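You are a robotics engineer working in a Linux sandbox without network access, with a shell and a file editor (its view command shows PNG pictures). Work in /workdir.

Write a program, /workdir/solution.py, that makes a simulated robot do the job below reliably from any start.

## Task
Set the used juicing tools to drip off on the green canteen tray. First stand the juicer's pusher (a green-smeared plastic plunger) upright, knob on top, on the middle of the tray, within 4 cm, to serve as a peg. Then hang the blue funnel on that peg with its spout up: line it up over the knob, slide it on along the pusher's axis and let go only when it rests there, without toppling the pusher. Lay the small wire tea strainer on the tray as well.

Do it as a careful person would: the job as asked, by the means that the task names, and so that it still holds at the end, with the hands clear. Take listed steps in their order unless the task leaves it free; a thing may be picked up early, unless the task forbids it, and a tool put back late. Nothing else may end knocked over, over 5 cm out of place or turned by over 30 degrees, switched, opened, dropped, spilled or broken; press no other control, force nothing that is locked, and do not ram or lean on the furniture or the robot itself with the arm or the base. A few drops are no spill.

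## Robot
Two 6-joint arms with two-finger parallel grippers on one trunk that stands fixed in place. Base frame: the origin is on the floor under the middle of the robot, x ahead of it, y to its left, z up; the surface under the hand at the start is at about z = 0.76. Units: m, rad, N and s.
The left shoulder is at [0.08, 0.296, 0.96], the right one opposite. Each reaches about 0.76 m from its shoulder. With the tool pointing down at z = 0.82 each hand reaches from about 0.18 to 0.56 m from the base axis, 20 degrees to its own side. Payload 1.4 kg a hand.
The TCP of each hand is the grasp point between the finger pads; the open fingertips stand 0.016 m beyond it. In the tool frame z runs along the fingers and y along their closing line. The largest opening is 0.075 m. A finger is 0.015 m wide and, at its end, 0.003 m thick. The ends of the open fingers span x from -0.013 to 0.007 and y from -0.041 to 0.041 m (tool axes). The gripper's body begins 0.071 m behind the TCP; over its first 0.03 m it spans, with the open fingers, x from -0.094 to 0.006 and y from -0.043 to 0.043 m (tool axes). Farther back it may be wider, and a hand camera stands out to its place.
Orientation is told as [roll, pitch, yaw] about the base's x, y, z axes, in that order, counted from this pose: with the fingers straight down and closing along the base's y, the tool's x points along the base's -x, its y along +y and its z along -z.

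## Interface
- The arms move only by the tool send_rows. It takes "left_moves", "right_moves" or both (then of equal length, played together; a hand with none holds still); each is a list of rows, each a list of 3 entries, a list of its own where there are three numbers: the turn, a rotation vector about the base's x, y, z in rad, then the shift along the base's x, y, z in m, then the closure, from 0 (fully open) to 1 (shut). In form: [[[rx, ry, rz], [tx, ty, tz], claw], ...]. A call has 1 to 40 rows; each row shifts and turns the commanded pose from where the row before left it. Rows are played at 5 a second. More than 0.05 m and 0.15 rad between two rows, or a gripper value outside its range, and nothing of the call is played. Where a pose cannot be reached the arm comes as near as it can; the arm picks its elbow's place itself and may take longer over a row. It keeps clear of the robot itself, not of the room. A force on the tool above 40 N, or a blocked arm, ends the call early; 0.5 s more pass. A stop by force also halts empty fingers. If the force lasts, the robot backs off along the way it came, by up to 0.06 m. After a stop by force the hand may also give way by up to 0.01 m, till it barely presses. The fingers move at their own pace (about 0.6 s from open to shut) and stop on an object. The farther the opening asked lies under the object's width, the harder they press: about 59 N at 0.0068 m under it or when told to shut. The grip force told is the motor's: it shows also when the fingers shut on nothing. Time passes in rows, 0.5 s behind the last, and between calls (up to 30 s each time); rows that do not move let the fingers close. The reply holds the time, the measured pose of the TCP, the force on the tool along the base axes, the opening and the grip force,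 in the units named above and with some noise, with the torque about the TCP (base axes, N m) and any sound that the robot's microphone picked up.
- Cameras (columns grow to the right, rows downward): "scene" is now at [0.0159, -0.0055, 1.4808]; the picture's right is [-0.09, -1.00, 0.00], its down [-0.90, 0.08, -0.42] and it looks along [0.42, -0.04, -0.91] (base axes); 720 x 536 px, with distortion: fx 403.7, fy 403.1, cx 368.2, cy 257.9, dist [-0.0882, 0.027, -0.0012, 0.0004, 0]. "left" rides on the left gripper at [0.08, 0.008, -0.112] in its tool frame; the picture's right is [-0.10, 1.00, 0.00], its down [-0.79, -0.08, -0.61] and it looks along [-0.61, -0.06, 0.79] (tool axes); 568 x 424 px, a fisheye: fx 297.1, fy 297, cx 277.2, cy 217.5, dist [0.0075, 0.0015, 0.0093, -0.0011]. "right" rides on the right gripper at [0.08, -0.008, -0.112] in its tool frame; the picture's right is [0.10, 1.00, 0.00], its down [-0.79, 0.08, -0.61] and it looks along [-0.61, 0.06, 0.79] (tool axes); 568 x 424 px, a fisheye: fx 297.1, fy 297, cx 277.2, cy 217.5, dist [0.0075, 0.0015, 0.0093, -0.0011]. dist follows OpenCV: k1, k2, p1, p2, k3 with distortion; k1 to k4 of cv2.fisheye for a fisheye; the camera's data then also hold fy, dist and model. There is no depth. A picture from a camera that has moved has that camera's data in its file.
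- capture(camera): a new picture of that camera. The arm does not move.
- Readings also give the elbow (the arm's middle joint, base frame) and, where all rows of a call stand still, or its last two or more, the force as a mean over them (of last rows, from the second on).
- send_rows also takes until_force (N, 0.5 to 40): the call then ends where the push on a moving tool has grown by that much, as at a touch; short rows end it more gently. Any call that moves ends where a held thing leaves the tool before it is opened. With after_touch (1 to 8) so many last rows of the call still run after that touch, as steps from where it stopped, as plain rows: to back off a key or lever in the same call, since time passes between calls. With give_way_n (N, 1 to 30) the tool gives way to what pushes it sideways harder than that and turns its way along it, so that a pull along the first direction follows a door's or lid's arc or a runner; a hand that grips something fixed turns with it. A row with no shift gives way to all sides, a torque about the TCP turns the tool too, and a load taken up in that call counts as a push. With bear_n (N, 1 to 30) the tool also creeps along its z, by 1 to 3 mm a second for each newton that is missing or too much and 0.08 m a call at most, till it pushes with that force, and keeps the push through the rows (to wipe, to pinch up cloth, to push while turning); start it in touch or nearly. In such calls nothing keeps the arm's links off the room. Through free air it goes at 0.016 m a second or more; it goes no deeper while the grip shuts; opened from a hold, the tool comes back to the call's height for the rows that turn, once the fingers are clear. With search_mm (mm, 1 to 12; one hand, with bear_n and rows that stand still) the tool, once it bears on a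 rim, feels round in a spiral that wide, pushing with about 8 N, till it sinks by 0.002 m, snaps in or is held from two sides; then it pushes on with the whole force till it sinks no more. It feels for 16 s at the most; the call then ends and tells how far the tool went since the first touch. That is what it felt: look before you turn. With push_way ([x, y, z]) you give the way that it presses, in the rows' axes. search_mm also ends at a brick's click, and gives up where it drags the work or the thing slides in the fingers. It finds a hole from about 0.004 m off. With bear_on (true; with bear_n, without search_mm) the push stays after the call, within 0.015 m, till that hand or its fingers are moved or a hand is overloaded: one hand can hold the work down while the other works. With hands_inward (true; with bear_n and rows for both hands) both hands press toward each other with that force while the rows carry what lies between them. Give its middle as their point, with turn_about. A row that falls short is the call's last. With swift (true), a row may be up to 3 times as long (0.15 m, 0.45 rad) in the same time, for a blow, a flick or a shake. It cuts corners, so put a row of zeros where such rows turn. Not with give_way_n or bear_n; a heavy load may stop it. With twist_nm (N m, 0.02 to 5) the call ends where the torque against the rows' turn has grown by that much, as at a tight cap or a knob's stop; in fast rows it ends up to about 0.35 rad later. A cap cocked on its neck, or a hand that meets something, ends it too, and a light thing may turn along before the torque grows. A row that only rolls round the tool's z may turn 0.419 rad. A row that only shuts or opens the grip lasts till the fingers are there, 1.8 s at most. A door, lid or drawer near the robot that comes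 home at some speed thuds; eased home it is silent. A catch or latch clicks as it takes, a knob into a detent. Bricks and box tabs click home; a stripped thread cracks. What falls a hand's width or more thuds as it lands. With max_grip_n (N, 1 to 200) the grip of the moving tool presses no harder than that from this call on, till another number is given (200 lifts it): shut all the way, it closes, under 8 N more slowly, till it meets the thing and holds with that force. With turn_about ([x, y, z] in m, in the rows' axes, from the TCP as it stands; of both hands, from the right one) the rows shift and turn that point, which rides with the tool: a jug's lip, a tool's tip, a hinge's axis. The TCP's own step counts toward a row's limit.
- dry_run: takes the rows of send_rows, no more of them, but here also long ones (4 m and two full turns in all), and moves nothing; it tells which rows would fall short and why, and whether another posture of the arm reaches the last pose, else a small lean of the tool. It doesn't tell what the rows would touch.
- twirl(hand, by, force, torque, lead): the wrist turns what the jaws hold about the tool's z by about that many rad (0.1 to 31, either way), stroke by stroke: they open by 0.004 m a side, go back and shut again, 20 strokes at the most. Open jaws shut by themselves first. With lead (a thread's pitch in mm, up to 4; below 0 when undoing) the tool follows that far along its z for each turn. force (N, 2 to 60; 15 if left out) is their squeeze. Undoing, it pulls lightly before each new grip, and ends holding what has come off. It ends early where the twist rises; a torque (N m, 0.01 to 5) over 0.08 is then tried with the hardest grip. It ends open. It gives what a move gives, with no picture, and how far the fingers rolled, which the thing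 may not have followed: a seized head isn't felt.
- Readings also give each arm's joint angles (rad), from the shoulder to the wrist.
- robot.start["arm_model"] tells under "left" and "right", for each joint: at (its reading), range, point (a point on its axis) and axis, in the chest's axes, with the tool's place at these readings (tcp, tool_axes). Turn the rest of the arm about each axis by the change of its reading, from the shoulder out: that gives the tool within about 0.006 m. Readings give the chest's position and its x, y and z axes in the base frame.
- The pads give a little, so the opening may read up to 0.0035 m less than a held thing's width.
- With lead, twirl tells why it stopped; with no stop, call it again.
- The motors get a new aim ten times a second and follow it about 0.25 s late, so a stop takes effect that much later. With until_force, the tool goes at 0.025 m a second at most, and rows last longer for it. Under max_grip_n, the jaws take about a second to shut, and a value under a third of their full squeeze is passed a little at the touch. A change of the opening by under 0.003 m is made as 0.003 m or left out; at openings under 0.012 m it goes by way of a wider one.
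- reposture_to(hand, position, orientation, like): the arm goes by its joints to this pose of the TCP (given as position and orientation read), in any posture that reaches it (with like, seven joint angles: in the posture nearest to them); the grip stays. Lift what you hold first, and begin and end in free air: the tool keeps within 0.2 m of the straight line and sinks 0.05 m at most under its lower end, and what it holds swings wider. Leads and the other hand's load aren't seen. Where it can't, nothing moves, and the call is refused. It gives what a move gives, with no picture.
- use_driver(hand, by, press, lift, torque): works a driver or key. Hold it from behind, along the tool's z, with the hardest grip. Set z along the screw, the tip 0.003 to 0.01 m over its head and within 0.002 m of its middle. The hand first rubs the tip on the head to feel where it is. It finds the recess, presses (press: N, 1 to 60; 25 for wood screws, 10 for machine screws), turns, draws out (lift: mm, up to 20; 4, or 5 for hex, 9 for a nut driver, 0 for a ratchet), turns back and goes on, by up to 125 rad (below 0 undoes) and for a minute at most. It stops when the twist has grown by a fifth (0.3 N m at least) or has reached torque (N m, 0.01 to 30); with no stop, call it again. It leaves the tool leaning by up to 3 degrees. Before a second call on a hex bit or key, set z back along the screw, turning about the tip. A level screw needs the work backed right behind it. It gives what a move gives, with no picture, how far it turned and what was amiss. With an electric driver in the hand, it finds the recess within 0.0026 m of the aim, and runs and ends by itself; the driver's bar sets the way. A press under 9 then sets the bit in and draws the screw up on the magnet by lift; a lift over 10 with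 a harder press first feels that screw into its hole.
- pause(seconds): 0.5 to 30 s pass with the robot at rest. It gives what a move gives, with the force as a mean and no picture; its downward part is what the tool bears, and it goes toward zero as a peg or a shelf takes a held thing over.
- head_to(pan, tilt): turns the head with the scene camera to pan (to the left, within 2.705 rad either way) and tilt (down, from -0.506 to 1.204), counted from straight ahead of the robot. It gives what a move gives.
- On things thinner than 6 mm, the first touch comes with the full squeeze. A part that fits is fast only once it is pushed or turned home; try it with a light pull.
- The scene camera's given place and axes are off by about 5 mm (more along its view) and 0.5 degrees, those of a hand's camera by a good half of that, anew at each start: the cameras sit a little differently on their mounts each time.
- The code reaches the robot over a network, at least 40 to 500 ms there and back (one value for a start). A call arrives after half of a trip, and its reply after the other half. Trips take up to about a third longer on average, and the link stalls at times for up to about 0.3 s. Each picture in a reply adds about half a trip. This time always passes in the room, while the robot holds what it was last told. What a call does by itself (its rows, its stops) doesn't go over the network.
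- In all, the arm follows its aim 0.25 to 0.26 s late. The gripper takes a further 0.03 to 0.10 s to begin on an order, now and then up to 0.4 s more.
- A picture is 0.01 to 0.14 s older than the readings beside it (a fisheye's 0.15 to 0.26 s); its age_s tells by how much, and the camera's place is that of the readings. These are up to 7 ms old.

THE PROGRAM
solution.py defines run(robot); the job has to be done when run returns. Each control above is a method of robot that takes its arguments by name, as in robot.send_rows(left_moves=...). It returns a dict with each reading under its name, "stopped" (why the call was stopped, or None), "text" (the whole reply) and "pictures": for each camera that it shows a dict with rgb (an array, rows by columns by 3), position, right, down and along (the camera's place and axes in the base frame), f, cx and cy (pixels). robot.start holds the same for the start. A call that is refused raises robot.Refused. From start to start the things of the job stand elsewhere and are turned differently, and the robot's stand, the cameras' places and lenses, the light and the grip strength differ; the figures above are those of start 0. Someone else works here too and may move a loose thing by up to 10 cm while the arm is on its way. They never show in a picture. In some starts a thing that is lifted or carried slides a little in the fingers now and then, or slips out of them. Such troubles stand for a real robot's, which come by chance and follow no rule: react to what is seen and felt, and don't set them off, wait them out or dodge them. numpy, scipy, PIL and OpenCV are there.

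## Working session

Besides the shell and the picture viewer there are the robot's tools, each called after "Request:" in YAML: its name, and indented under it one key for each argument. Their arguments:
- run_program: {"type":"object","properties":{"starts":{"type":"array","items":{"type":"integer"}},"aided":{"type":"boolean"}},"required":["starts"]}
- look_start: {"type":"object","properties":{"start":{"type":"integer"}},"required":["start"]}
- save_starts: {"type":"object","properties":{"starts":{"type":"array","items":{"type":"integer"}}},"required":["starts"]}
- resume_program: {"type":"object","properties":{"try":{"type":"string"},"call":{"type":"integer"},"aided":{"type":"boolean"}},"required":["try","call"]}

Start 0 reads:
t: 0.0
left_position: [0.4845, 0.1971, 0.8863]
left_orientation: [0.002, -0.005, -0.005]
left_ft_force: [1.7, -0.9, 0.1]
left_torque: [-0.04, -0.02, -0.03]
left_grip_width: 0.0749
left_finger_force: 0.1
left_joint angles: [0.218, 0.897, 0.0, 0.904, 1.335, 1.574, 0.211]
left_elbow: [0.2809, 0.251, 1.1251]
right_position: [0.3981, -0.3008, 0.8846]
right_orientation: [0.005, -0.005, 0.0]
right_ft_force: [-0.1, -0.3, 0.1]
right_torque: [0.0, 0.0, 0.02]
right_grip_width: 0.0749
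right_finger_force: 0.0
right_joint angles: [-0.005, 0.468, 0.0, 1.627, 1.042, 1.566, -0.003]
right_elbow: [0.1991, -0.3009, 1.1959]
chest position: [-0.0001, 0.0001, 0.9599]
chest axes: [[1.0, 0.0, 0.0], [0.0, 1.0, 0.0], [0.0, 0.0, 1.0]]
head pan, tilt: [-0.089, 1.134]
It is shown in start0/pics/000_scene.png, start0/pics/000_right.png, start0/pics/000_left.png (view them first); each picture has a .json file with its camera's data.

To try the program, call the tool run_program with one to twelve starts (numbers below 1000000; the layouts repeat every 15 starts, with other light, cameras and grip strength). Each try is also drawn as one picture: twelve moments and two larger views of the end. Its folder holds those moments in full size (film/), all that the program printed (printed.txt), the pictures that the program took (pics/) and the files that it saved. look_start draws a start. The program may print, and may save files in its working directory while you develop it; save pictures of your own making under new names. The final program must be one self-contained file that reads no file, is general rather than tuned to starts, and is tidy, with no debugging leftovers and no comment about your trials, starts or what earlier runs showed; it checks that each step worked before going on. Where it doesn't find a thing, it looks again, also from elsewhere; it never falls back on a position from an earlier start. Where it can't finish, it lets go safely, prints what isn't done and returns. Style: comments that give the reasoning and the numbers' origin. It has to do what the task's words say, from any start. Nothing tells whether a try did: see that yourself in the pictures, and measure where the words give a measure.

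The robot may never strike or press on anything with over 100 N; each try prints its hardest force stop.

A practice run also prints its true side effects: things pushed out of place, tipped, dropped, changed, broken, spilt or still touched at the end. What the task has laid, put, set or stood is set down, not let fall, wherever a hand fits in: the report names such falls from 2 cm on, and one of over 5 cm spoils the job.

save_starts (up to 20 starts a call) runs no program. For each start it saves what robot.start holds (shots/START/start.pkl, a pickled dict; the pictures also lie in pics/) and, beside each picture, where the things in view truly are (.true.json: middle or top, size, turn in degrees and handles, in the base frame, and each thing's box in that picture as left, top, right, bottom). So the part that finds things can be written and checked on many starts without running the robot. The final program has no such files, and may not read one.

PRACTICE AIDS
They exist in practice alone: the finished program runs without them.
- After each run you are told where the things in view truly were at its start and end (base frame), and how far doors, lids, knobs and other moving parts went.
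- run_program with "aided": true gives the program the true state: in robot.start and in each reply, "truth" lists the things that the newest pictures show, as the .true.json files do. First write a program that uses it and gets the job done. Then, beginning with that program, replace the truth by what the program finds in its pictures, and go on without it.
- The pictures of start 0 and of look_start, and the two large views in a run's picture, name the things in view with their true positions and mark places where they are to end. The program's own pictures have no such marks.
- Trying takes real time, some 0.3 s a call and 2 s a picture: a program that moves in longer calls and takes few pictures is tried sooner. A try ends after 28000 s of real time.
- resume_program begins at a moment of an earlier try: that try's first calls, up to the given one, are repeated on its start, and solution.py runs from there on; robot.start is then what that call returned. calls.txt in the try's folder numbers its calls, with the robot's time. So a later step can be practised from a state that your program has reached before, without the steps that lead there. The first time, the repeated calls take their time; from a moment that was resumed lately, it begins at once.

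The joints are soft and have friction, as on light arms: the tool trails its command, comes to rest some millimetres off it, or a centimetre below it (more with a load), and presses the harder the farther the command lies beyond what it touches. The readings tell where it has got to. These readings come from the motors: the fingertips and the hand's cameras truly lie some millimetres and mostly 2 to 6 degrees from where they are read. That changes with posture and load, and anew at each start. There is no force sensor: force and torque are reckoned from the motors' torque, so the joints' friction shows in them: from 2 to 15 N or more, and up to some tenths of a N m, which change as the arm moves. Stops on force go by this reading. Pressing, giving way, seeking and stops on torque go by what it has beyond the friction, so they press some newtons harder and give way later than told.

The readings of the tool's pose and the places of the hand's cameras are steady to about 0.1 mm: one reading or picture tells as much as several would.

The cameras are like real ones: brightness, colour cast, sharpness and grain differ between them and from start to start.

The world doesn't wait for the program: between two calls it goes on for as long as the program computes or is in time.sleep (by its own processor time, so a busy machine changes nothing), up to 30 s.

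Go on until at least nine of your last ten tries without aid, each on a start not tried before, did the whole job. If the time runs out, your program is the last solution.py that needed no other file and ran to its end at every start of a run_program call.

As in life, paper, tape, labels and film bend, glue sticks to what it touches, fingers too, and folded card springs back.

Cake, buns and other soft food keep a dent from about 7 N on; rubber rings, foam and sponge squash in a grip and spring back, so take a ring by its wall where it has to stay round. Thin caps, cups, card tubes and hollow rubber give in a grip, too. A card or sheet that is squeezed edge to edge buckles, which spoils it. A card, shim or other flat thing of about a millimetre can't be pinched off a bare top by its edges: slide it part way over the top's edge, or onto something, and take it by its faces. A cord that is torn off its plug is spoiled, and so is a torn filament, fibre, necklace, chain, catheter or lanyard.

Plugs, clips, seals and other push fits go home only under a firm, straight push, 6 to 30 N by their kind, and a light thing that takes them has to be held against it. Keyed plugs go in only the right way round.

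```bash
cd /workdir; ls -laR . | head -50; cat start0/pics/*.json; nproc; free -g; python3 -c "import numpy, scipy, cv2, PIL, sys; print(numpy.__version__, scipy.__version__, cv2.__version__, PIL.__version__, sys.version)"; pip list 2>/dev/null
```

```text
.:
total 16
drwxr-xr-x  4 agent agent 4096 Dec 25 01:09 .
drwxr-xr-x 22 root  root  4096 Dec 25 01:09 ..
drwxr-xr-x  2 agent agent 4096 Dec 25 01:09 pics
drwxr-xr-x  3 agent agent 4096 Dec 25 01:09 start0

./pics:
total 8
drwxr-xr-x 2 agent agent 4096 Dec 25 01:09 .
drwxr-xr-x 4 agent agent 4096 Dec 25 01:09 ..

./start0:
total 12
drwxr-xr-x 3 agent agent 4096 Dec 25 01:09 .
drwxr-xr-x 4 agent agent 4096 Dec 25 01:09 ..
drwxr-xr-x 2 agent agent 4096 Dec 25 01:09 pics

./start0/pics:
total 1204
drwxr-xr-x 2 agent agent   4096 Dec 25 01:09 .
drwxr-xr-x 3 agent agent   4096 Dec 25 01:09 ..
-rw-r--r-- 1 agent agent    273 Jan  1  1970 000_left.json
-rw-r--r-- 1 agent agent 374787 Jan  1  1970 000_left.png
-rw-r--r-- 1 agent agent    275 Jan  1  1970 000_right.json
-rw-r--r-- 1 agent agent 259151 Jan  1  1970 000_right.png
-rw-r--r-- 1 agent agent    277 Jan  1  1970 000_scene.json
-rw-r--r-- 1 agent agent 571506 Jan  1  1970 000_scene.png
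{"position": [0.4034, 0.2051, 0.9974], "right": [0.1031, 0.9947, 0.0018], "down": [0.7842, -0.0823, 0.6151], "along": [0.612, -0.062, -0.7884], "f": 297.1, "cx": 277.2, "cy": 217.5, "fy": 297.0, "dist": [0.0075, 0.0015, 0.0093, -0.0011], "model": "fisheye", "age_s": 0.214}{"position": [0.3177, -0.3095, 0.9957], "right": [-0.0973, 0.9952, 0.0055], "down": [0.7845, 0.0734, 0.6159], "along": [0.6125, 0.0642, -0.7878], "f": 297.1, "cx": 277.2, "cy": 217.5, "fy": 297.0, "dist": [0.0075, 0.0015, 0.0093, -0.0011], "model": "fisheye", "age_s": 0.205}{"position": [0.0159, -0.0055, 1.4808], "right": [-0.0892, -0.996, 0.0], "down": [-0.9028, 0.0808, -0.4223], "along": [0.4207, -0.0377, -0.9064], "f": 403.7, "cx": 368.2, "cy": 257.9, "fy": 403.1, "dist": [-0.0882, 0.027, -0.0012, 0.0004, 0], "model": "radial", "age_s": 0.099}2
               total        used        free      shared  buff/cache   available
Mem:               3           0           3           0           0           3
Swap:              0           0           0
2.3.5 1.16.1 4.12.0 12.3.0 3.13.15 (main, Aug  5 2026, 12:25:43) [GCC 15.3.0]
```

View /workdir/start0/pics/000_scene.png

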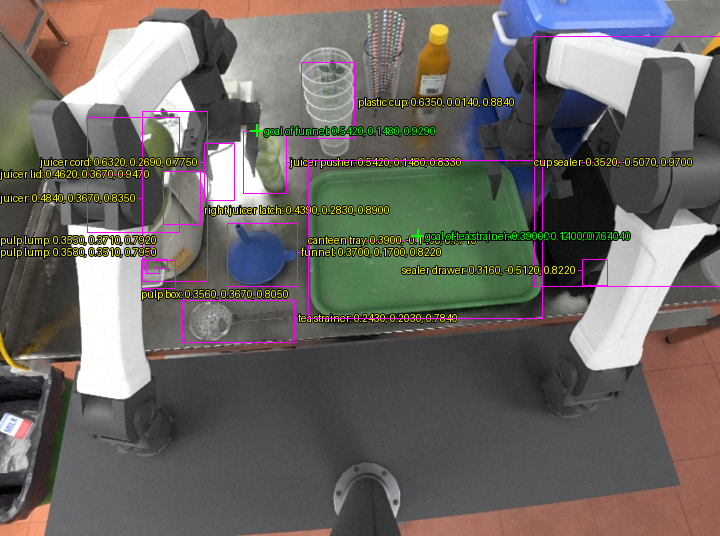

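View /workdir/start0/pics/000_right.png

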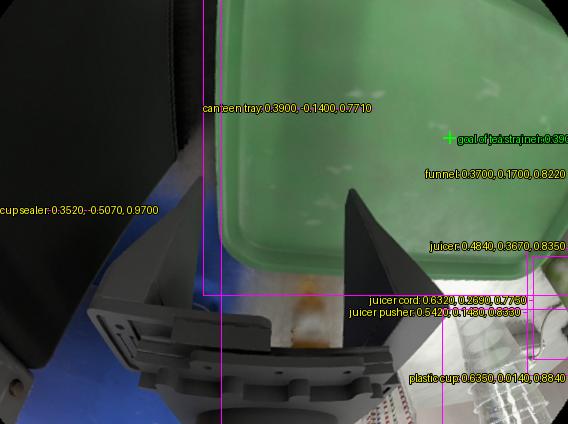

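View /workdir/start0/pics/000_left.png

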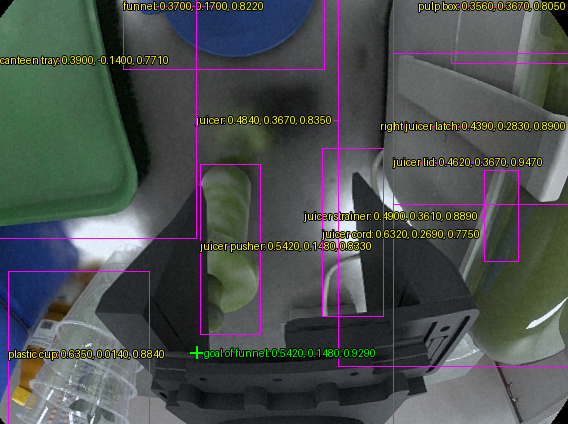

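Request:
save_starts:
  starts: [0,1,2,3,4,5,6,7,8,9,10,11,12,13,14]

```text
shots/0: start.pkl, pics/000_scene.true.json, pics/000_right.true.json, pics/000_left.true.json
shots/1: start.pkl, pics/000_scene.true.json, pics/000_right.true.json, pics/000_left.true.json
shots/2: start.pkl, pics/000_scene.true.json, pics/000_right.true.json, pics/000_left.true.json
shots/3: start.pkl, pics/000_scene.true.json, pics/000_right.true.json, pics/000_left.true.json
shots/4: start.pkl, pics/000_scene.true.json, pics/000_right.true.json, pics/000_left.true.json
shots/5: start.pkl, pics/000_scene.true.json, pics/000_right.true.json, pics/000_left.true.json
shots/6: start.pkl, pics/000_scene.true.json, pics/000_right.true.json, pics/000_left.true.json
shots/7: start.pkl, pics/000_scene.true.json, pics/000_right.true.json, pics/000_left.true.json
shots/8: start.pkl, pics/000_scene.true.json, pics/000_right.true.json, pics/000_left.true.json
shots/9: start.pkl, pics/000_scene.true.json, pics/000_right.true.json, pics/000_left.true.json
shots/10: start.pkl, pics/000_scene.true.json, pics/000_right.true.json, pics/000_left.true.json
shots/11: start.pkl, pics/000_scene.true.json, pics/000_right.true.json, pics/000_left.true.json
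shots/12: start.pkl, pics/000_scene.true.json, pics/000_right.true.json, pics/000_left.true.json
shots/13: start.pkl, pics/000_scene.true.json, pics/000_right.true.json, pics/000_left.true.json
shots/14: start.pkl, pics/000_scene.true.json, pics/000_right.true.json, pics/000_left.true.json
```

```bash
cd /workdir; ls -R shots/0; cat shots/0/pics/000_scene.true.json; echo; python3 -c "
import pickle,numpy as np
s=pickle.load(open('shots/0/start.pkl','rb'))
def show(d,ind=0):
    for k,v in d.items():
        if isinstance(v,dict):
            print(' '*ind+k+':'); show(v,ind+2)
        elif isinstance(v,np.ndarray): print(' '*ind+k,v.shape,v.dtype)
        else: print(' '*ind+k,repr(v)[:2500])
show(s)
"
```

```text
shots/0:
pics
start.pkl

shots/0/pics:
000_left.json
000_left.png
000_left.true.json
000_right.json
000_right.png
000_right.true.json
000_scene.json
000_scene.png
000_scene.true.json
{"time_s": 0.0, "things": [{"name": "juicer pusher", "centre": [0.542, 0.148, 0.833], "size": [0.07, 0.07, 0.146], "yaw": -156.0, "tilt": 0, "foot_top_z": [0.76, 0.906], "box": [243, 131, 286, 193]}, {"name": "serving tray", "top": [0.39, -0.14, 0.764], "size": [0.37, 0.26], "yaw": -90.0}, {"name": "funnel", "centre": [0.37, 0.17, 0.822], "size": [0.135, 0.115, 0.125], "yaw": -90.0, "tilt": 0, "foot_top_z": [0.76, 0.885], "box": [227, 223, 297, 286]}, {"name": "tea strainer", "centre": [0.243, 0.203, 0.784], "size": [0.184, 0.065, 0.047], "yaw": 95.0, "tilt": 0, "foot_top_z": [0.76, 0.807], "handles": [[0.247, 0.163, 0.774]], "box": [182, 300, 294, 342]}, {"name": "right juicer latch", "centre": [0.439, 0.283, 0.89], "handles": [[0.439, 0.283, 0.932]], "moves": "turns", "axis": [1.0, 0.0, 0.0], "pivot": [0.439, 0.284, 0.819], "now": 0.0, "shut_open": [0.0, 28.0], "box": [163, 171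, 200, 224]}, {"name": "juicer strainer", "centre": [0.49, 0.361, 0.889], "size": [0.114, 0.111, 0.038], "yaw": -90.0, "tilt": 0, "foot_top_z": [0.87, 0.908]}, {"name": "juicer lid", "centre": [0.462, 0.367, 0.947], "size": [0.162, 0.254, 0.09], "yaw": -90.0, "tilt": 0, "foot_top_z": [0.902, 0.992], "box": [87, 117, 179, 232]}, {"name": "juicer", "centre": [0.484, 0.367, 0.835], "size": [0.155, 0.3, 0.15], "yaw": -90.0, "tilt": 0, "foot_top_z": [0.76, 0.91], "box": [142, 111, 207, 281]}, {"name": "juicer cord", "centre": [0.632, 0.269, 0.775], "corners": [[0.743, 0.24, 0.816], [0.512, 0.296, 0.768], [0.512, 0.296, 0.768], [0.743, 0.24, 0.816]], "top_z": 0.818, "box": [204, 143, 234, 200]}, {"name": "canteen tray", "centre": [0.39, -0.14, 0.771], "size": [0.43, 0.32, 0.022], "yaw": -90.0, "tilt": 0, "foot_top_z": [0.76, 0.782], "box": [308, 160, 542, 318]}, {"name": "pulp lump", "centre": [0.358, 0.351, 0.795], "size": [0.026, 0.026, 0.018], "yaw": 160.0, "tilt": 9, "foot_top_z": [0.784, 0.806], "box": [153, 259, 167, 268]}, {"name": "pulp box", "centre": [0.356, 0.367, 0.805], "size": [0.068, 0.099, 0.072], "yaw": -90.0, "tilt": 0, "foot_top_z": [0.769, 0.841], "handles": [[0.317, 0.367, 0.807]], "box": [141, 260, 175, 288]}, {"name": "cup sealer", "centre": [0.352, -0.507, 0.97], "size": [0.249, 0.192, 0.42], "yaw": -90.0, "tilt": 0, "foot_top_z": [0.76, 1.18], "box": [534, 36, 750, 286]}, {"name": "sealer drawer", "centre": [0.316, -0.512, 0.822], "handles": [[0.222, -0.512, 0.793]], "moves": "slides", "axis": [-1.0, 0.0, 0.0], "now": 0.0, "shut_open": [0.0, 0.125], "box": [582, 259, 607, 285]}, {"name": "pulp lump", "centre": [0.355, 0.371, 0.792], "size": [0.026, 0.026, 0.018], "yaw": 99.0, "tilt": 20, "foot_top_z": [0.778, 0.806], "box": [146, 260, 159, 273]}, {"name":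 "plastic cup", "centre": [0.635, 0.014, 0.884], "size": [0.095, 0.095, 0.125], "yaw": 75.0, "tilt": 0, "foot_top_z": [0.821, 0.946], "box": [301, 62, 354, 138]}]}
stopped None
text 't: 0.0\nleft_position: [0.4845, 0.1971, 0.8863]\nleft_orientation: [0.002, -0.005, -0.005]\nleft_ft_force: [1.7, -0.9, 0.1]\nleft_torque: [-0.04, -0.02, -0.03]\nleft_grip_width: 0.0749\nleft_finger_force: 0.1\nleft_joint angles: [0.218, 0.897, 0.0, 0.904, 1.335, 1.574, 0.211]\nleft_elbow: [0.2809, 0.251, 1.1251]\nright_position: [0.3981, -0.3008, 0.8846]\nright_orientation: [0.005, -0.005, 0.0]\nright_ft_force: [-0.1, -0.3, 0.1]\nright_torque: [0.0, 0.0, 0.02]\nright_grip_width: 0.0749\nright_finger_force: 0.0\nright_joint angles: [-0.005, 0.468, 0.0, 1.627, 1.042, 1.566, -0.003]\nright_elbow: [0.1991, -0.3009, 1.1959]\nchest position: [-0.0001, 0.0001, 0.9599]\nchest axes: [[1.0, 0.0, 0.0], [0.0, 1.0, 0.0], [0.0, 0.0, 1.0]]\nhead pan, tilt: [-0.089, 1.134]'
t 0.0
left_position [0.4845, 0.1971, 0.8863]
left_orientation [0.002, -0.005, -0.005]
left_ft_force [1.7, -0.9, 0.1]
left_torque [-0.04, -0.02, -0.03]
left_grip_width 0.0749
left_finger_force 0.1
left_joint angles [0.218, 0.897, 0.0, 0.904, 1.335, 1.574, 0.211]
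left_elbow [0.2809, 0.251, 1.1251]
right_position [0.3981, -0.3008, 0.8846]
right_orientation [0.005, -0.005, 0.0]
right_ft_force [-0.1, -0.3, 0.1]
right_torque [0.0, 0.0, 0.02]
right_grip_width 0.0749
right_finger_force 0.0
right_joint angles [-0.005, 0.468, 0.0, 1.627, 1.042, 1.566, -0.003]
right_elbow [0.1991, -0.3009, 1.1959]
chest position [-0.0001, 0.0001, 0.9599]
chest axes [[1.0, 0.0, 0.0], [0.0, 1.0, 0.0], [0.0, 0.0, 1.0]]
head pan, tilt [-0.089, 1.134]
pictures:
  scene:
    position (3,) float64
    right (3,) float64
    down (3,) float64
    along (3,) float64
    f 403.7
    cx 368.2
    cy 257.9
    fy 403.1
    dist (5,) float64
    model 'radial'
    age_s 0.099
    rgb (536, 720, 3) uint8
  right:
    position (3,) float64
    right (3,) float64
    down (3,) float64
    along (3,) float64
    f 297.1
    cx 277.2
    cy 217.5
    fy 297.0
    dist (4,) float64
    model 'fisheye'
    age_s 0.205
    rgb (424, 568, 3) uint8
  left:
    position (3,) float64
    right (3,) float64
    down (3,) float64
    along (3,) float64
    f 297.1
    cx 277.2
    cy 217.5
    fy 297.0
    dist (4,) float64
    model 'fisheye'
    age_s 0.214
    rgb (424, 568, 3) uint8
arm_model:
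  left:
    at [0.21782, 0.8978, 0.0, 0.9046, 1.33518, 1.57341, 0.21206]
    range [[-2.58309, 3.01942], [-1.53589, 2.05949], [0.0, 0.0], [0.03491, 3.05433], [-1.53589, 1.53589], [0.03491, 3.10669], [-2.05949, 2.05949]]
    point [[0.06, 0.3, -0.0409], [0.0795, 0.2957, 0.0], [0.0795, 0.2957, 0.0], [0.2811, 0.251, 0.1646], [0.5274, 0.1965, 0.1667], [0.5662, 0.1879, 0.0929], [0.5278, 0.1965, 0.0574]]
    axis [[0.0, 0.0, -1.0], [0.2162, 0.9764, 0.0], [0.0, 0.0, 0.0], [0.2162, 0.9764, 0.0], [0.2162, 0.9764, 0.0], [0.9764, -0.2162, 0.0039], [-0.0044, -0.0017, 1.0]]
    slides [False, False, False, False, False, False, False]
    tcp [0.4844, 0.197, -0.0738]
    tool_axes [[-1.0, 0.0058, -0.0044], [0.0058, 1.0, 0.0018], [0.0044, 0.0017, -1.0]]
  right:
    at [-0.00454, 0.46705, 0.0, 1.62717, 1.04266, 1.56469, -0.00419]
    range [[-2.58309, 3.01942], [-1.53589, 2.05949], [0.0, 0.0], [0.03491, 3.05433], [-1.53589, 1.53589], [0.03491, 3.10669], [-2.05949, 2.05949]]
    point [[0.06, -0.3, -0.0409], [0.08, -0.3001, 0.0], [0.08, -0.3001, 0.0], [0.1989, -0.3006, 0.2357], [0.4411, -0.3017, 0.1652], [0.4809, -0.3019, 0.0914], [0.4416, -0.3015, 0.0559]]
    axis [[0.0, 0.0, 1.0], [0.0045, 1.0, 0.0], [0.0, 0.0, 0.0], [0.0045, 1.0, 0.0], [0.0045, 1.0, 0.0], [-1.0, 0.0045, -0.0048], [0.0048, 0.0061, -1.0]]
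    slides [False, False, False, False, False, False, False]
    tcp [0.3982, -0.3007, -0.0753]
    tool_axes [[-1.0, 0.0003, -0.0048], [0.0002, 1.0, 0.0061], [0.0048, 0.0061, -1.0]]
```

```bash
cd /workdir; mkdir -p dev; cat > dev/summ.py <<'E'
import json,pickle,sys,glob
for i in sorted(int(p.split('/')[1]) for p in glob.glob('shots/*')):
    s=pickle.load(open(f'shots/{i}/start.pkl','rb'))
    print('==',i,'L',s['left_position'],s['left_orientation'],'R',s['right_position'],s['right_orientation'],'head',s['head pan, tilt'],s['chest position'])
    seen={}
    for c in('scene','left','right'):
        for t in json.load(open(f'shots/{i}/pics/000_{c}.true.json'))['things']:
            seen.setdefault(t['name'],t)
    for n,t in seen.items():
        if n in('juicer pusher','funnel','tea strainer','canteen tray'):
            print('   ',n,t.get('centre'),t.get('size'),t.get('yaw'),t.get('tilt'),t.get('foot_top_z'),t.get('handles',''))
    print('    others:',[(n,t.get('centre')) for n,t in seen.items() if n in ('juicer','cup sealer','plastic cup') ], [n for n in seen if n not in('juicer pusher','funnel','tea strainer','canteen tray','juicer','cup sealer','plastic cup','serving tray','juicer lid','juicer strainer','pulp lump','pulp box','sealer drawer','juicer cord','right juicer latch','left juicer latch')])
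E
python3 dev/summ.py
python3 -c "
from PIL import Image
for k,(a,b) in enumerate([(0,4),(4,8),(8,12),(12,15)]):
    W=Image.new('RGB',(1440,1072))
    for j,i in enumerate(range(a,b)):
        W.paste(Image.open(f'shots/{i}/pics/000_scene.png'),(720*(j%2),536*(j//2)))
    W.save(f'dev/m{k}.png')
"
```

```text
== 0 L [0.4845, 0.1971, 0.8863] [0.002, -0.005, -0.005] R [0.3981, -0.3008, 0.8846] [0.005, -0.005, 0.0] head [-0.089, 1.134] [-0.0001, 0.0001, 0.9599]
    juicer pusher [0.542, 0.148, 0.833] [0.07, 0.07, 0.146] -156.0 0 [0.76, 0.906] 
    funnel [0.37, 0.17, 0.822] [0.135, 0.115, 0.125] -90.0 0 [0.76, 0.885] 
    tea strainer [0.243, 0.203, 0.784] [0.184, 0.065, 0.047] 95.0 0 [0.76, 0.807] [[0.247, 0.163, 0.774]]
    canteen tray [0.39, -0.14, 0.771] [0.43, 0.32, 0.022] -90.0 0 [0.76, 0.782] 
    others: [('juicer', [0.484, 0.367, 0.835]), ('cup sealer', [0.352, -0.507, 0.97]), ('plastic cup', [0.635, 0.014, 0.884])] []
== 1 L [0.3056, 0.3001, 0.8842] [-0.009, -0.002, 0.0] R [0.3885, -0.2211, 0.8754] [0.011, -0.005, 0.002] head [0.089, 1.049] [0.0001, 0.0, 0.9598]
    juicer pusher [0.694, 0.216, 0.833] [0.07, 0.07, 0.146] 151.0 0 [0.76, 0.906] 
    funnel [0.413, 0.222, 0.822] [0.135, 0.115, 0.125] -90.0 0 [0.76, 0.885] 
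    tea strainer [0.299, 0.314, 0.784] [0.184, 0.065, 0.047] -84.0 0 [0.76, 0.807] [[0.295, 0.354, 0.774]]
    canteen tray [0.44, -0.09, 0.771] [0.43, 0.32, 0.022] -90.0 0 [0.76, 0.782] 
    others: [('cup sealer', [0.402, -0.457, 0.97]), ('juicer', [0.534, 0.417, 0.835])] []
== 2 L [0.308, 0.3024, 0.8851] [0.007, -0.011, 0.002] R [0.3974, -0.3011, 0.8842] [-0.004, -0.002, 0.004] head [-0.145, 1.07] [-0.0001, 0.0001, 0.9598]
    juicer pusher [0.652, 0.178, 0.833] [0.07, 0.07, 0.146] 76.0 0 [0.76, 0.906] 
    funnel [0.491, 0.176, 0.822] [0.135, 0.115, 0.125] -33.0 0 [0.76, 0.885] 
    tea strainer [0.338, 0.186, 0.784] [0.184, 0.065, 0.047] 98.0 0 [0.76, 0.807] [[0.343, 0.146, 0.774]]
    canteen tray [0.49, -0.14, 0.771] [0.43, 0.32, 0.022] -90.0 0 [0.76, 0.782] 
    others: [('cup sealer', [0.452, -0.507, 0.97])] ['sealer plate']
== 3 L [0.3059, 0.3016, 0.8852] [0.007, -0.002, -0.002] R [0.3983, -0.3013, 0.8844] [0.002, -0.005, 0.002] head [0.056, 0.965] [-0.0001, -0.0001, 0.9599]
    juicer pusher [0.704, 0.177, 0.833] [0.07, 0.07, 0.146] -106.0 0 [0.76, 0.906] 
    funnel [0.484, 0.17, 0.822] [0.135, 0.115, 0.125] 175.0 0 [0.76, 0.885] 
    tea strainer [0.33, 0.194, 0.784] [0.184, 0.065, 0.047] -94.0 0 [0.76, 0.807] [[0.333, 0.234, 0.774]]
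    canteen tray [0.49, -0.14, 0.771] [0.43, 0.32, 0.022] -90.0 0 [0.76, 0.782] 
    others: [('cup sealer', [0.452, -0.507, 0.97])] ['sealer plate']
== 4 L [0.3001, 0.2438, 0.8848] [-0.008, -0.007, 0.0] R [0.3939, -0.3005, 0.8844] [0.007, 0.014, 0.0] head [0.077, 0.923] [0.0001, 0.0, 0.96]
    juicer pusher [0.627, 0.179, 0.833] [0.07, 0.07, 0.146] -175.0 0 [0.76, 0.906] 
    funnel [0.411, 0.183, 0.822] [0.135, 0.115, 0.125] -95.0 0 [0.76, 0.885] 
    tea strainer [0.275, 0.307, 0.784] [0.184, 0.065, 0.047] 92.0 0 [0.76, 0.807] [[0.276, 0.267, 0.774]]
    canteen tray [0.44, -0.14, 0.771] [0.43, 0.32, 0.022] -90.0 0 [0.76, 0.782] 
    others: [('cup sealer', [0.402, -0.507, 0.97]), ('juicer', [0.534, 0.367, 0.835]), ('plastic cup', [0.541, 0.504, 0.823])] ['tool drawer', 'film roll']
== 5 L [0.3027, 0.2988, 0.8898] [-0.002, 0.011, -0.009] R [0.3875, -0.2211, 0.885] [-0.007, -0.003, 0.007] head [0.049, 0.866] [0.0001, 0.0001, 0.96]
    juicer pusher [0.67, 0.2, 0.833] [0.07, 0.07, 0.146] 9.0 0 [0.76, 0.906] 
    funnel [0.426, 0.241, 0.822] [0.135, 0.115, 0.125] 177.0 0 [0.76, 0.885] 
    tea strainer [0.3, 0.26, 0.784] [0.184, 0.065, 0.047] -90.0 0 [0.76, 0.807] [[0.3, 0.3, 0.774]]
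    canteen tray [0.44, -0.09, 0.771] [0.43, 0.32, 0.022] -90.0 0 [0.76, 0.782] 
    others: [('cup sealer', [0.402, -0.457, 0.97]), ('juicer', [0.534, 0.417, 0.835]), ('plastic cup', [0.541, 0.554, 0.823])] ['tool drawer']
== 6 L [0.307, 0.3004, 0.8849] [-0.004, -0.007, 0.0] R [0.3864, -0.2221, 0.8848] [0.007, 0.005, -0.002] head [0.23, 0.965] [-0.0, 0.0001, 0.9601]
    juicer pusher [0.736, 0.2, 0.833] [0.07, 0.07, 0.146] 17.0 0 [0.76, 0.906] 
    funnel [0.508, 0.229, 0.822] [0.135, 0.115, 0.125] -32.0 0 [0.76, 0.885] 
    tea strainer [0.329, 0.365, 0.784] [0.184, 0.065, 0.047] -93.0 0 [0.76, 0.807] [[0.331, 0.405, 0.774]]
    canteen tray [0.49, -0.09, 0.771] [0.43, 0.32, 0.022] -90.0 0 [0.76, 0.782] 
    others: [('cup sealer', [0.452, -0.457, 0.97]), ('juicer', [0.584, 0.417, 0.835])] ['sealer plate', 'tool drawer']
== 7 L [0.2375, 0.464, 1.0348] [0.014, -0.003, 0.004] R [0.3984, -0.2977, 0.8858] [0.005, -0.009, 0.011] head [0.0, 1.009] [0.0001, -0.0, 0.9602]
    juicer pusher [0.517, 0.143, 0.833] [0.07, 0.07, 0.146] -174.0 0 [0.76, 0.906] 
    funnel [0.362, 0.147, 0.822] [0.135, 0.115, 0.125] 86.0 0 [0.76, 0.885] 
    tea strainer [0.25, 0.16, 0.784] [0.184, 0.065, 0.047] -90.0 0 [0.76, 0.807] [[0.25, 0.2, 0.774]]
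    canteen tray [0.39, -0.19, 0.771] [0.43, 0.32, 0.022] -90.0 0 [0.76, 0.782] 
    others: [('cup sealer', [0.352, -0.557, 0.97]), ('plastic cup', [0.491, 0.454, 0.823])] ['yellow power lead']
== 8 L [0.244, 0.4682, 1.0311] [0.023, -0.016, 0.005] R [0.3963, -0.2978, 0.8856] [0.005, -0.002, 0.011] head [-0.003, 1.033] [-0.0001, -0.0, 0.96]
    juicer pusher [0.568, 0.108, 0.833] [0.07, 0.07, 0.146] 56.0 0 [0.76, 0.906] 
    funnel [0.374, 0.157, 0.822] [0.135, 0.115, 0.125] 3.0 0 [0.76, 0.885] 
    tea strainer [0.25, 0.16, 0.784] [0.184, 0.065, 0.047] -90.0 0 [0.76, 0.807] [[0.25, 0.2, 0.774]]
    canteen tray [0.39, -0.19, 0.771] [0.43, 0.32, 0.022] -90.0 0 [0.76, 0.782] 
    others: [('cup sealer', [0.352, -0.557, 0.97]), ('plastic cup', [0.491, 0.454, 0.823])] ['yellow power lead']
== 9 L [0.2372, 0.4628, 1.0343] [0.009, -0.002, 0.003] R [0.3974, -0.2982, 0.8843] [0.005, -0.002, 0.009] head [-0.201, 1.025] [0.0001, -0.0001, 0.96]
    juicer pusher [0.561, 0.099, 0.833] [0.07, 0.07, 0.146] -76.0 0 [0.76, 0.906] 
    funnel [0.387, 0.123, 0.822] [0.135, 0.115, 0.125] -107.0 0 [0.76, 0.885] 
    tea strainer [0.26, 0.167, 0.784] [0.184, 0.065, 0.047] 90.0 0 [0.76, 0.807] [[0.26, 0.127, 0.774]]
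    canteen tray [0.39, -0.19, 0.771] [0.43, 0.32, 0.022] -90.0 0 [0.76, 0.782] 
    others: [('cup sealer', [0.352, -0.557, 0.97]), ('plastic cup', [0.491, 0.454, 0.823])] ['yellow power lead']
== 10 L [0.3037, 0.3003, 0.8885] [-0.007, 0.007, 0.0] R [0.3889, -0.2216, 0.8755] [0.009, -0.005, -0.002] head [0.086, 1.0] [-0.0001, -0.0, 0.96]
    juicer pusher [0.676, 0.242, 0.833] [0.07, 0.07, 0.146] -171.0 0 [0.76, 0.906] 
    funnel [0.42, 0.22, 0.822] [0.135, 0.115, 0.125] -90.0 0 [0.76, 0.885] 
    tea strainer [0.289, 0.249, 0.784] [0.184, 0.065, 0.047] -91.0 0 [0.76, 0.807] [[0.29, 0.289, 0.774]]
    canteen tray [0.414, -0.087, 0.771] [0.43, 0.32, 0.022] 91.0 0 [0.76, 0.782] 
    others: [('cup sealer', [0.402, -0.457, 0.97]), ('juicer', [0.534, 0.417, 0.835]), ('plastic cup', [0.541, 0.554, 0.823])] ['tool drawer']
== 11 L [0.2994, 0.2462, 0.8846] [0.005, -0.003, 0.0] R [0.3978, -0.3008, 0.8844] [0.007, -0.003, 0.0] head [-0.093, 0.881] [-0.0002, 0.0, 0.9601]
    juicer pusher [0.651, 0.155, 0.833] [0.07, 0.07, 0.146] 98.0 0 [0.76, 0.906] 
    funnel [0.463, 0.191, 0.822] [0.135, 0.115, 0.125] 12.0 0 [0.76, 0.885] 
    tea strainer [0.3, 0.21, 0.784] [0.184, 0.065, 0.047] -90.0 0 [0.76, 0.807] [[0.3, 0.25, 0.774]]
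    canteen tray [0.44, -0.14, 0.771] [0.43, 0.32, 0.022] -90.0 0 [0.76, 0.782] 
    others: [('cup sealer', [0.402, -0.507, 0.97]), ('juicer', [0.534, 0.367, 0.835])] ['tool drawer', 'film roll']
== 12 L [0.306, 0.2997, 0.8849] [0.005, -0.002, -0.009] R [0.3982, -0.3, 0.8843] [0.009, -0.004, 0.0] head [-0.105, 1.004] [0.0, -0.0001, 0.9599]
    juicer pusher [0.612, 0.13, 0.833] [0.07, 0.07, 0.146] -139.0 0 [0.76, 0.906] 
    funnel [0.47, 0.12, 0.822] [0.135, 0.115, 0.125] -90.0 0 [0.76, 0.885] 
    tea strainer [0.351, 0.199, 0.784] [0.184, 0.065, 0.047] -87.0 0 [0.76, 0.807] [[0.349, 0.239, 0.774]]
    canteen tray [0.49, -0.19, 0.771] [0.43, 0.32, 0.022] -90.0 0 [0.76, 0.782] 
    others: [] []
== 13 L [0.2998, 0.2443, 0.885] [-0.007, -0.005, 0.0] R [0.3938, -0.3007, 0.8841] [0.007, 0.012, 0.002] head [0.157, 0.965] [-0.0, 0.0001, 0.96]
    juicer pusher [0.619, 0.134, 0.833] [0.07, 0.07, 0.146] -117.0 0 [0.76, 0.906] 
    funnel [0.459, 0.184, 0.822] [0.135, 0.115, 0.125] -112.0 0 [0.76, 0.885] 
    tea strainer [0.3, 0.21, 0.784] [0.184, 0.065, 0.047] -90.0 0 [0.76, 0.807] [[0.3, 0.25, 0.774]]
    canteen tray [0.44, -0.14, 0.771] [0.43, 0.32, 0.022] -90.0 0 [0.76, 0.782] 
    others: [('cup sealer', [0.402, -0.507, 0.97]), ('juicer', [0.534, 0.367, 0.835])] ['sealer plate', 'tool drawer']
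== 14 L [0.2187, 0.5084, 0.8877] [0.012, -0.018, 0.001] R [0.3975, -0.2976, 0.8845] [0.005, -0.002, 0.008] head [0.297, 0.983] [-0.0001, -0.0001, 0.96]
    juicer pusher [0.648, 0.19, 0.833] [0.07, 0.07, 0.146] 89.0 0 [0.76, 0.906] 
    funnel [0.407, 0.171, 0.822] [0.135, 0.115, 0.125] 19.0 0 [0.76, 0.885] 
    tea strainer [0.229, 0.336, 0.784] [0.184, 0.065, 0.047] 93.0 0 [0.76, 0.807] [[0.231, 0.296, 0.774]]
    canteen tray [0.39, -0.14, 0.771] [0.43, 0.32, 0.022] -90.0 0 [0.76, 0.782] 
    others: [('cup sealer', [0.352, -0.507, 0.97]), ('plastic cup', [0.491, 0.504, 0.823]), ('juicer', [0.484, 0.367, 0.835])] ['yellow power lead']
```

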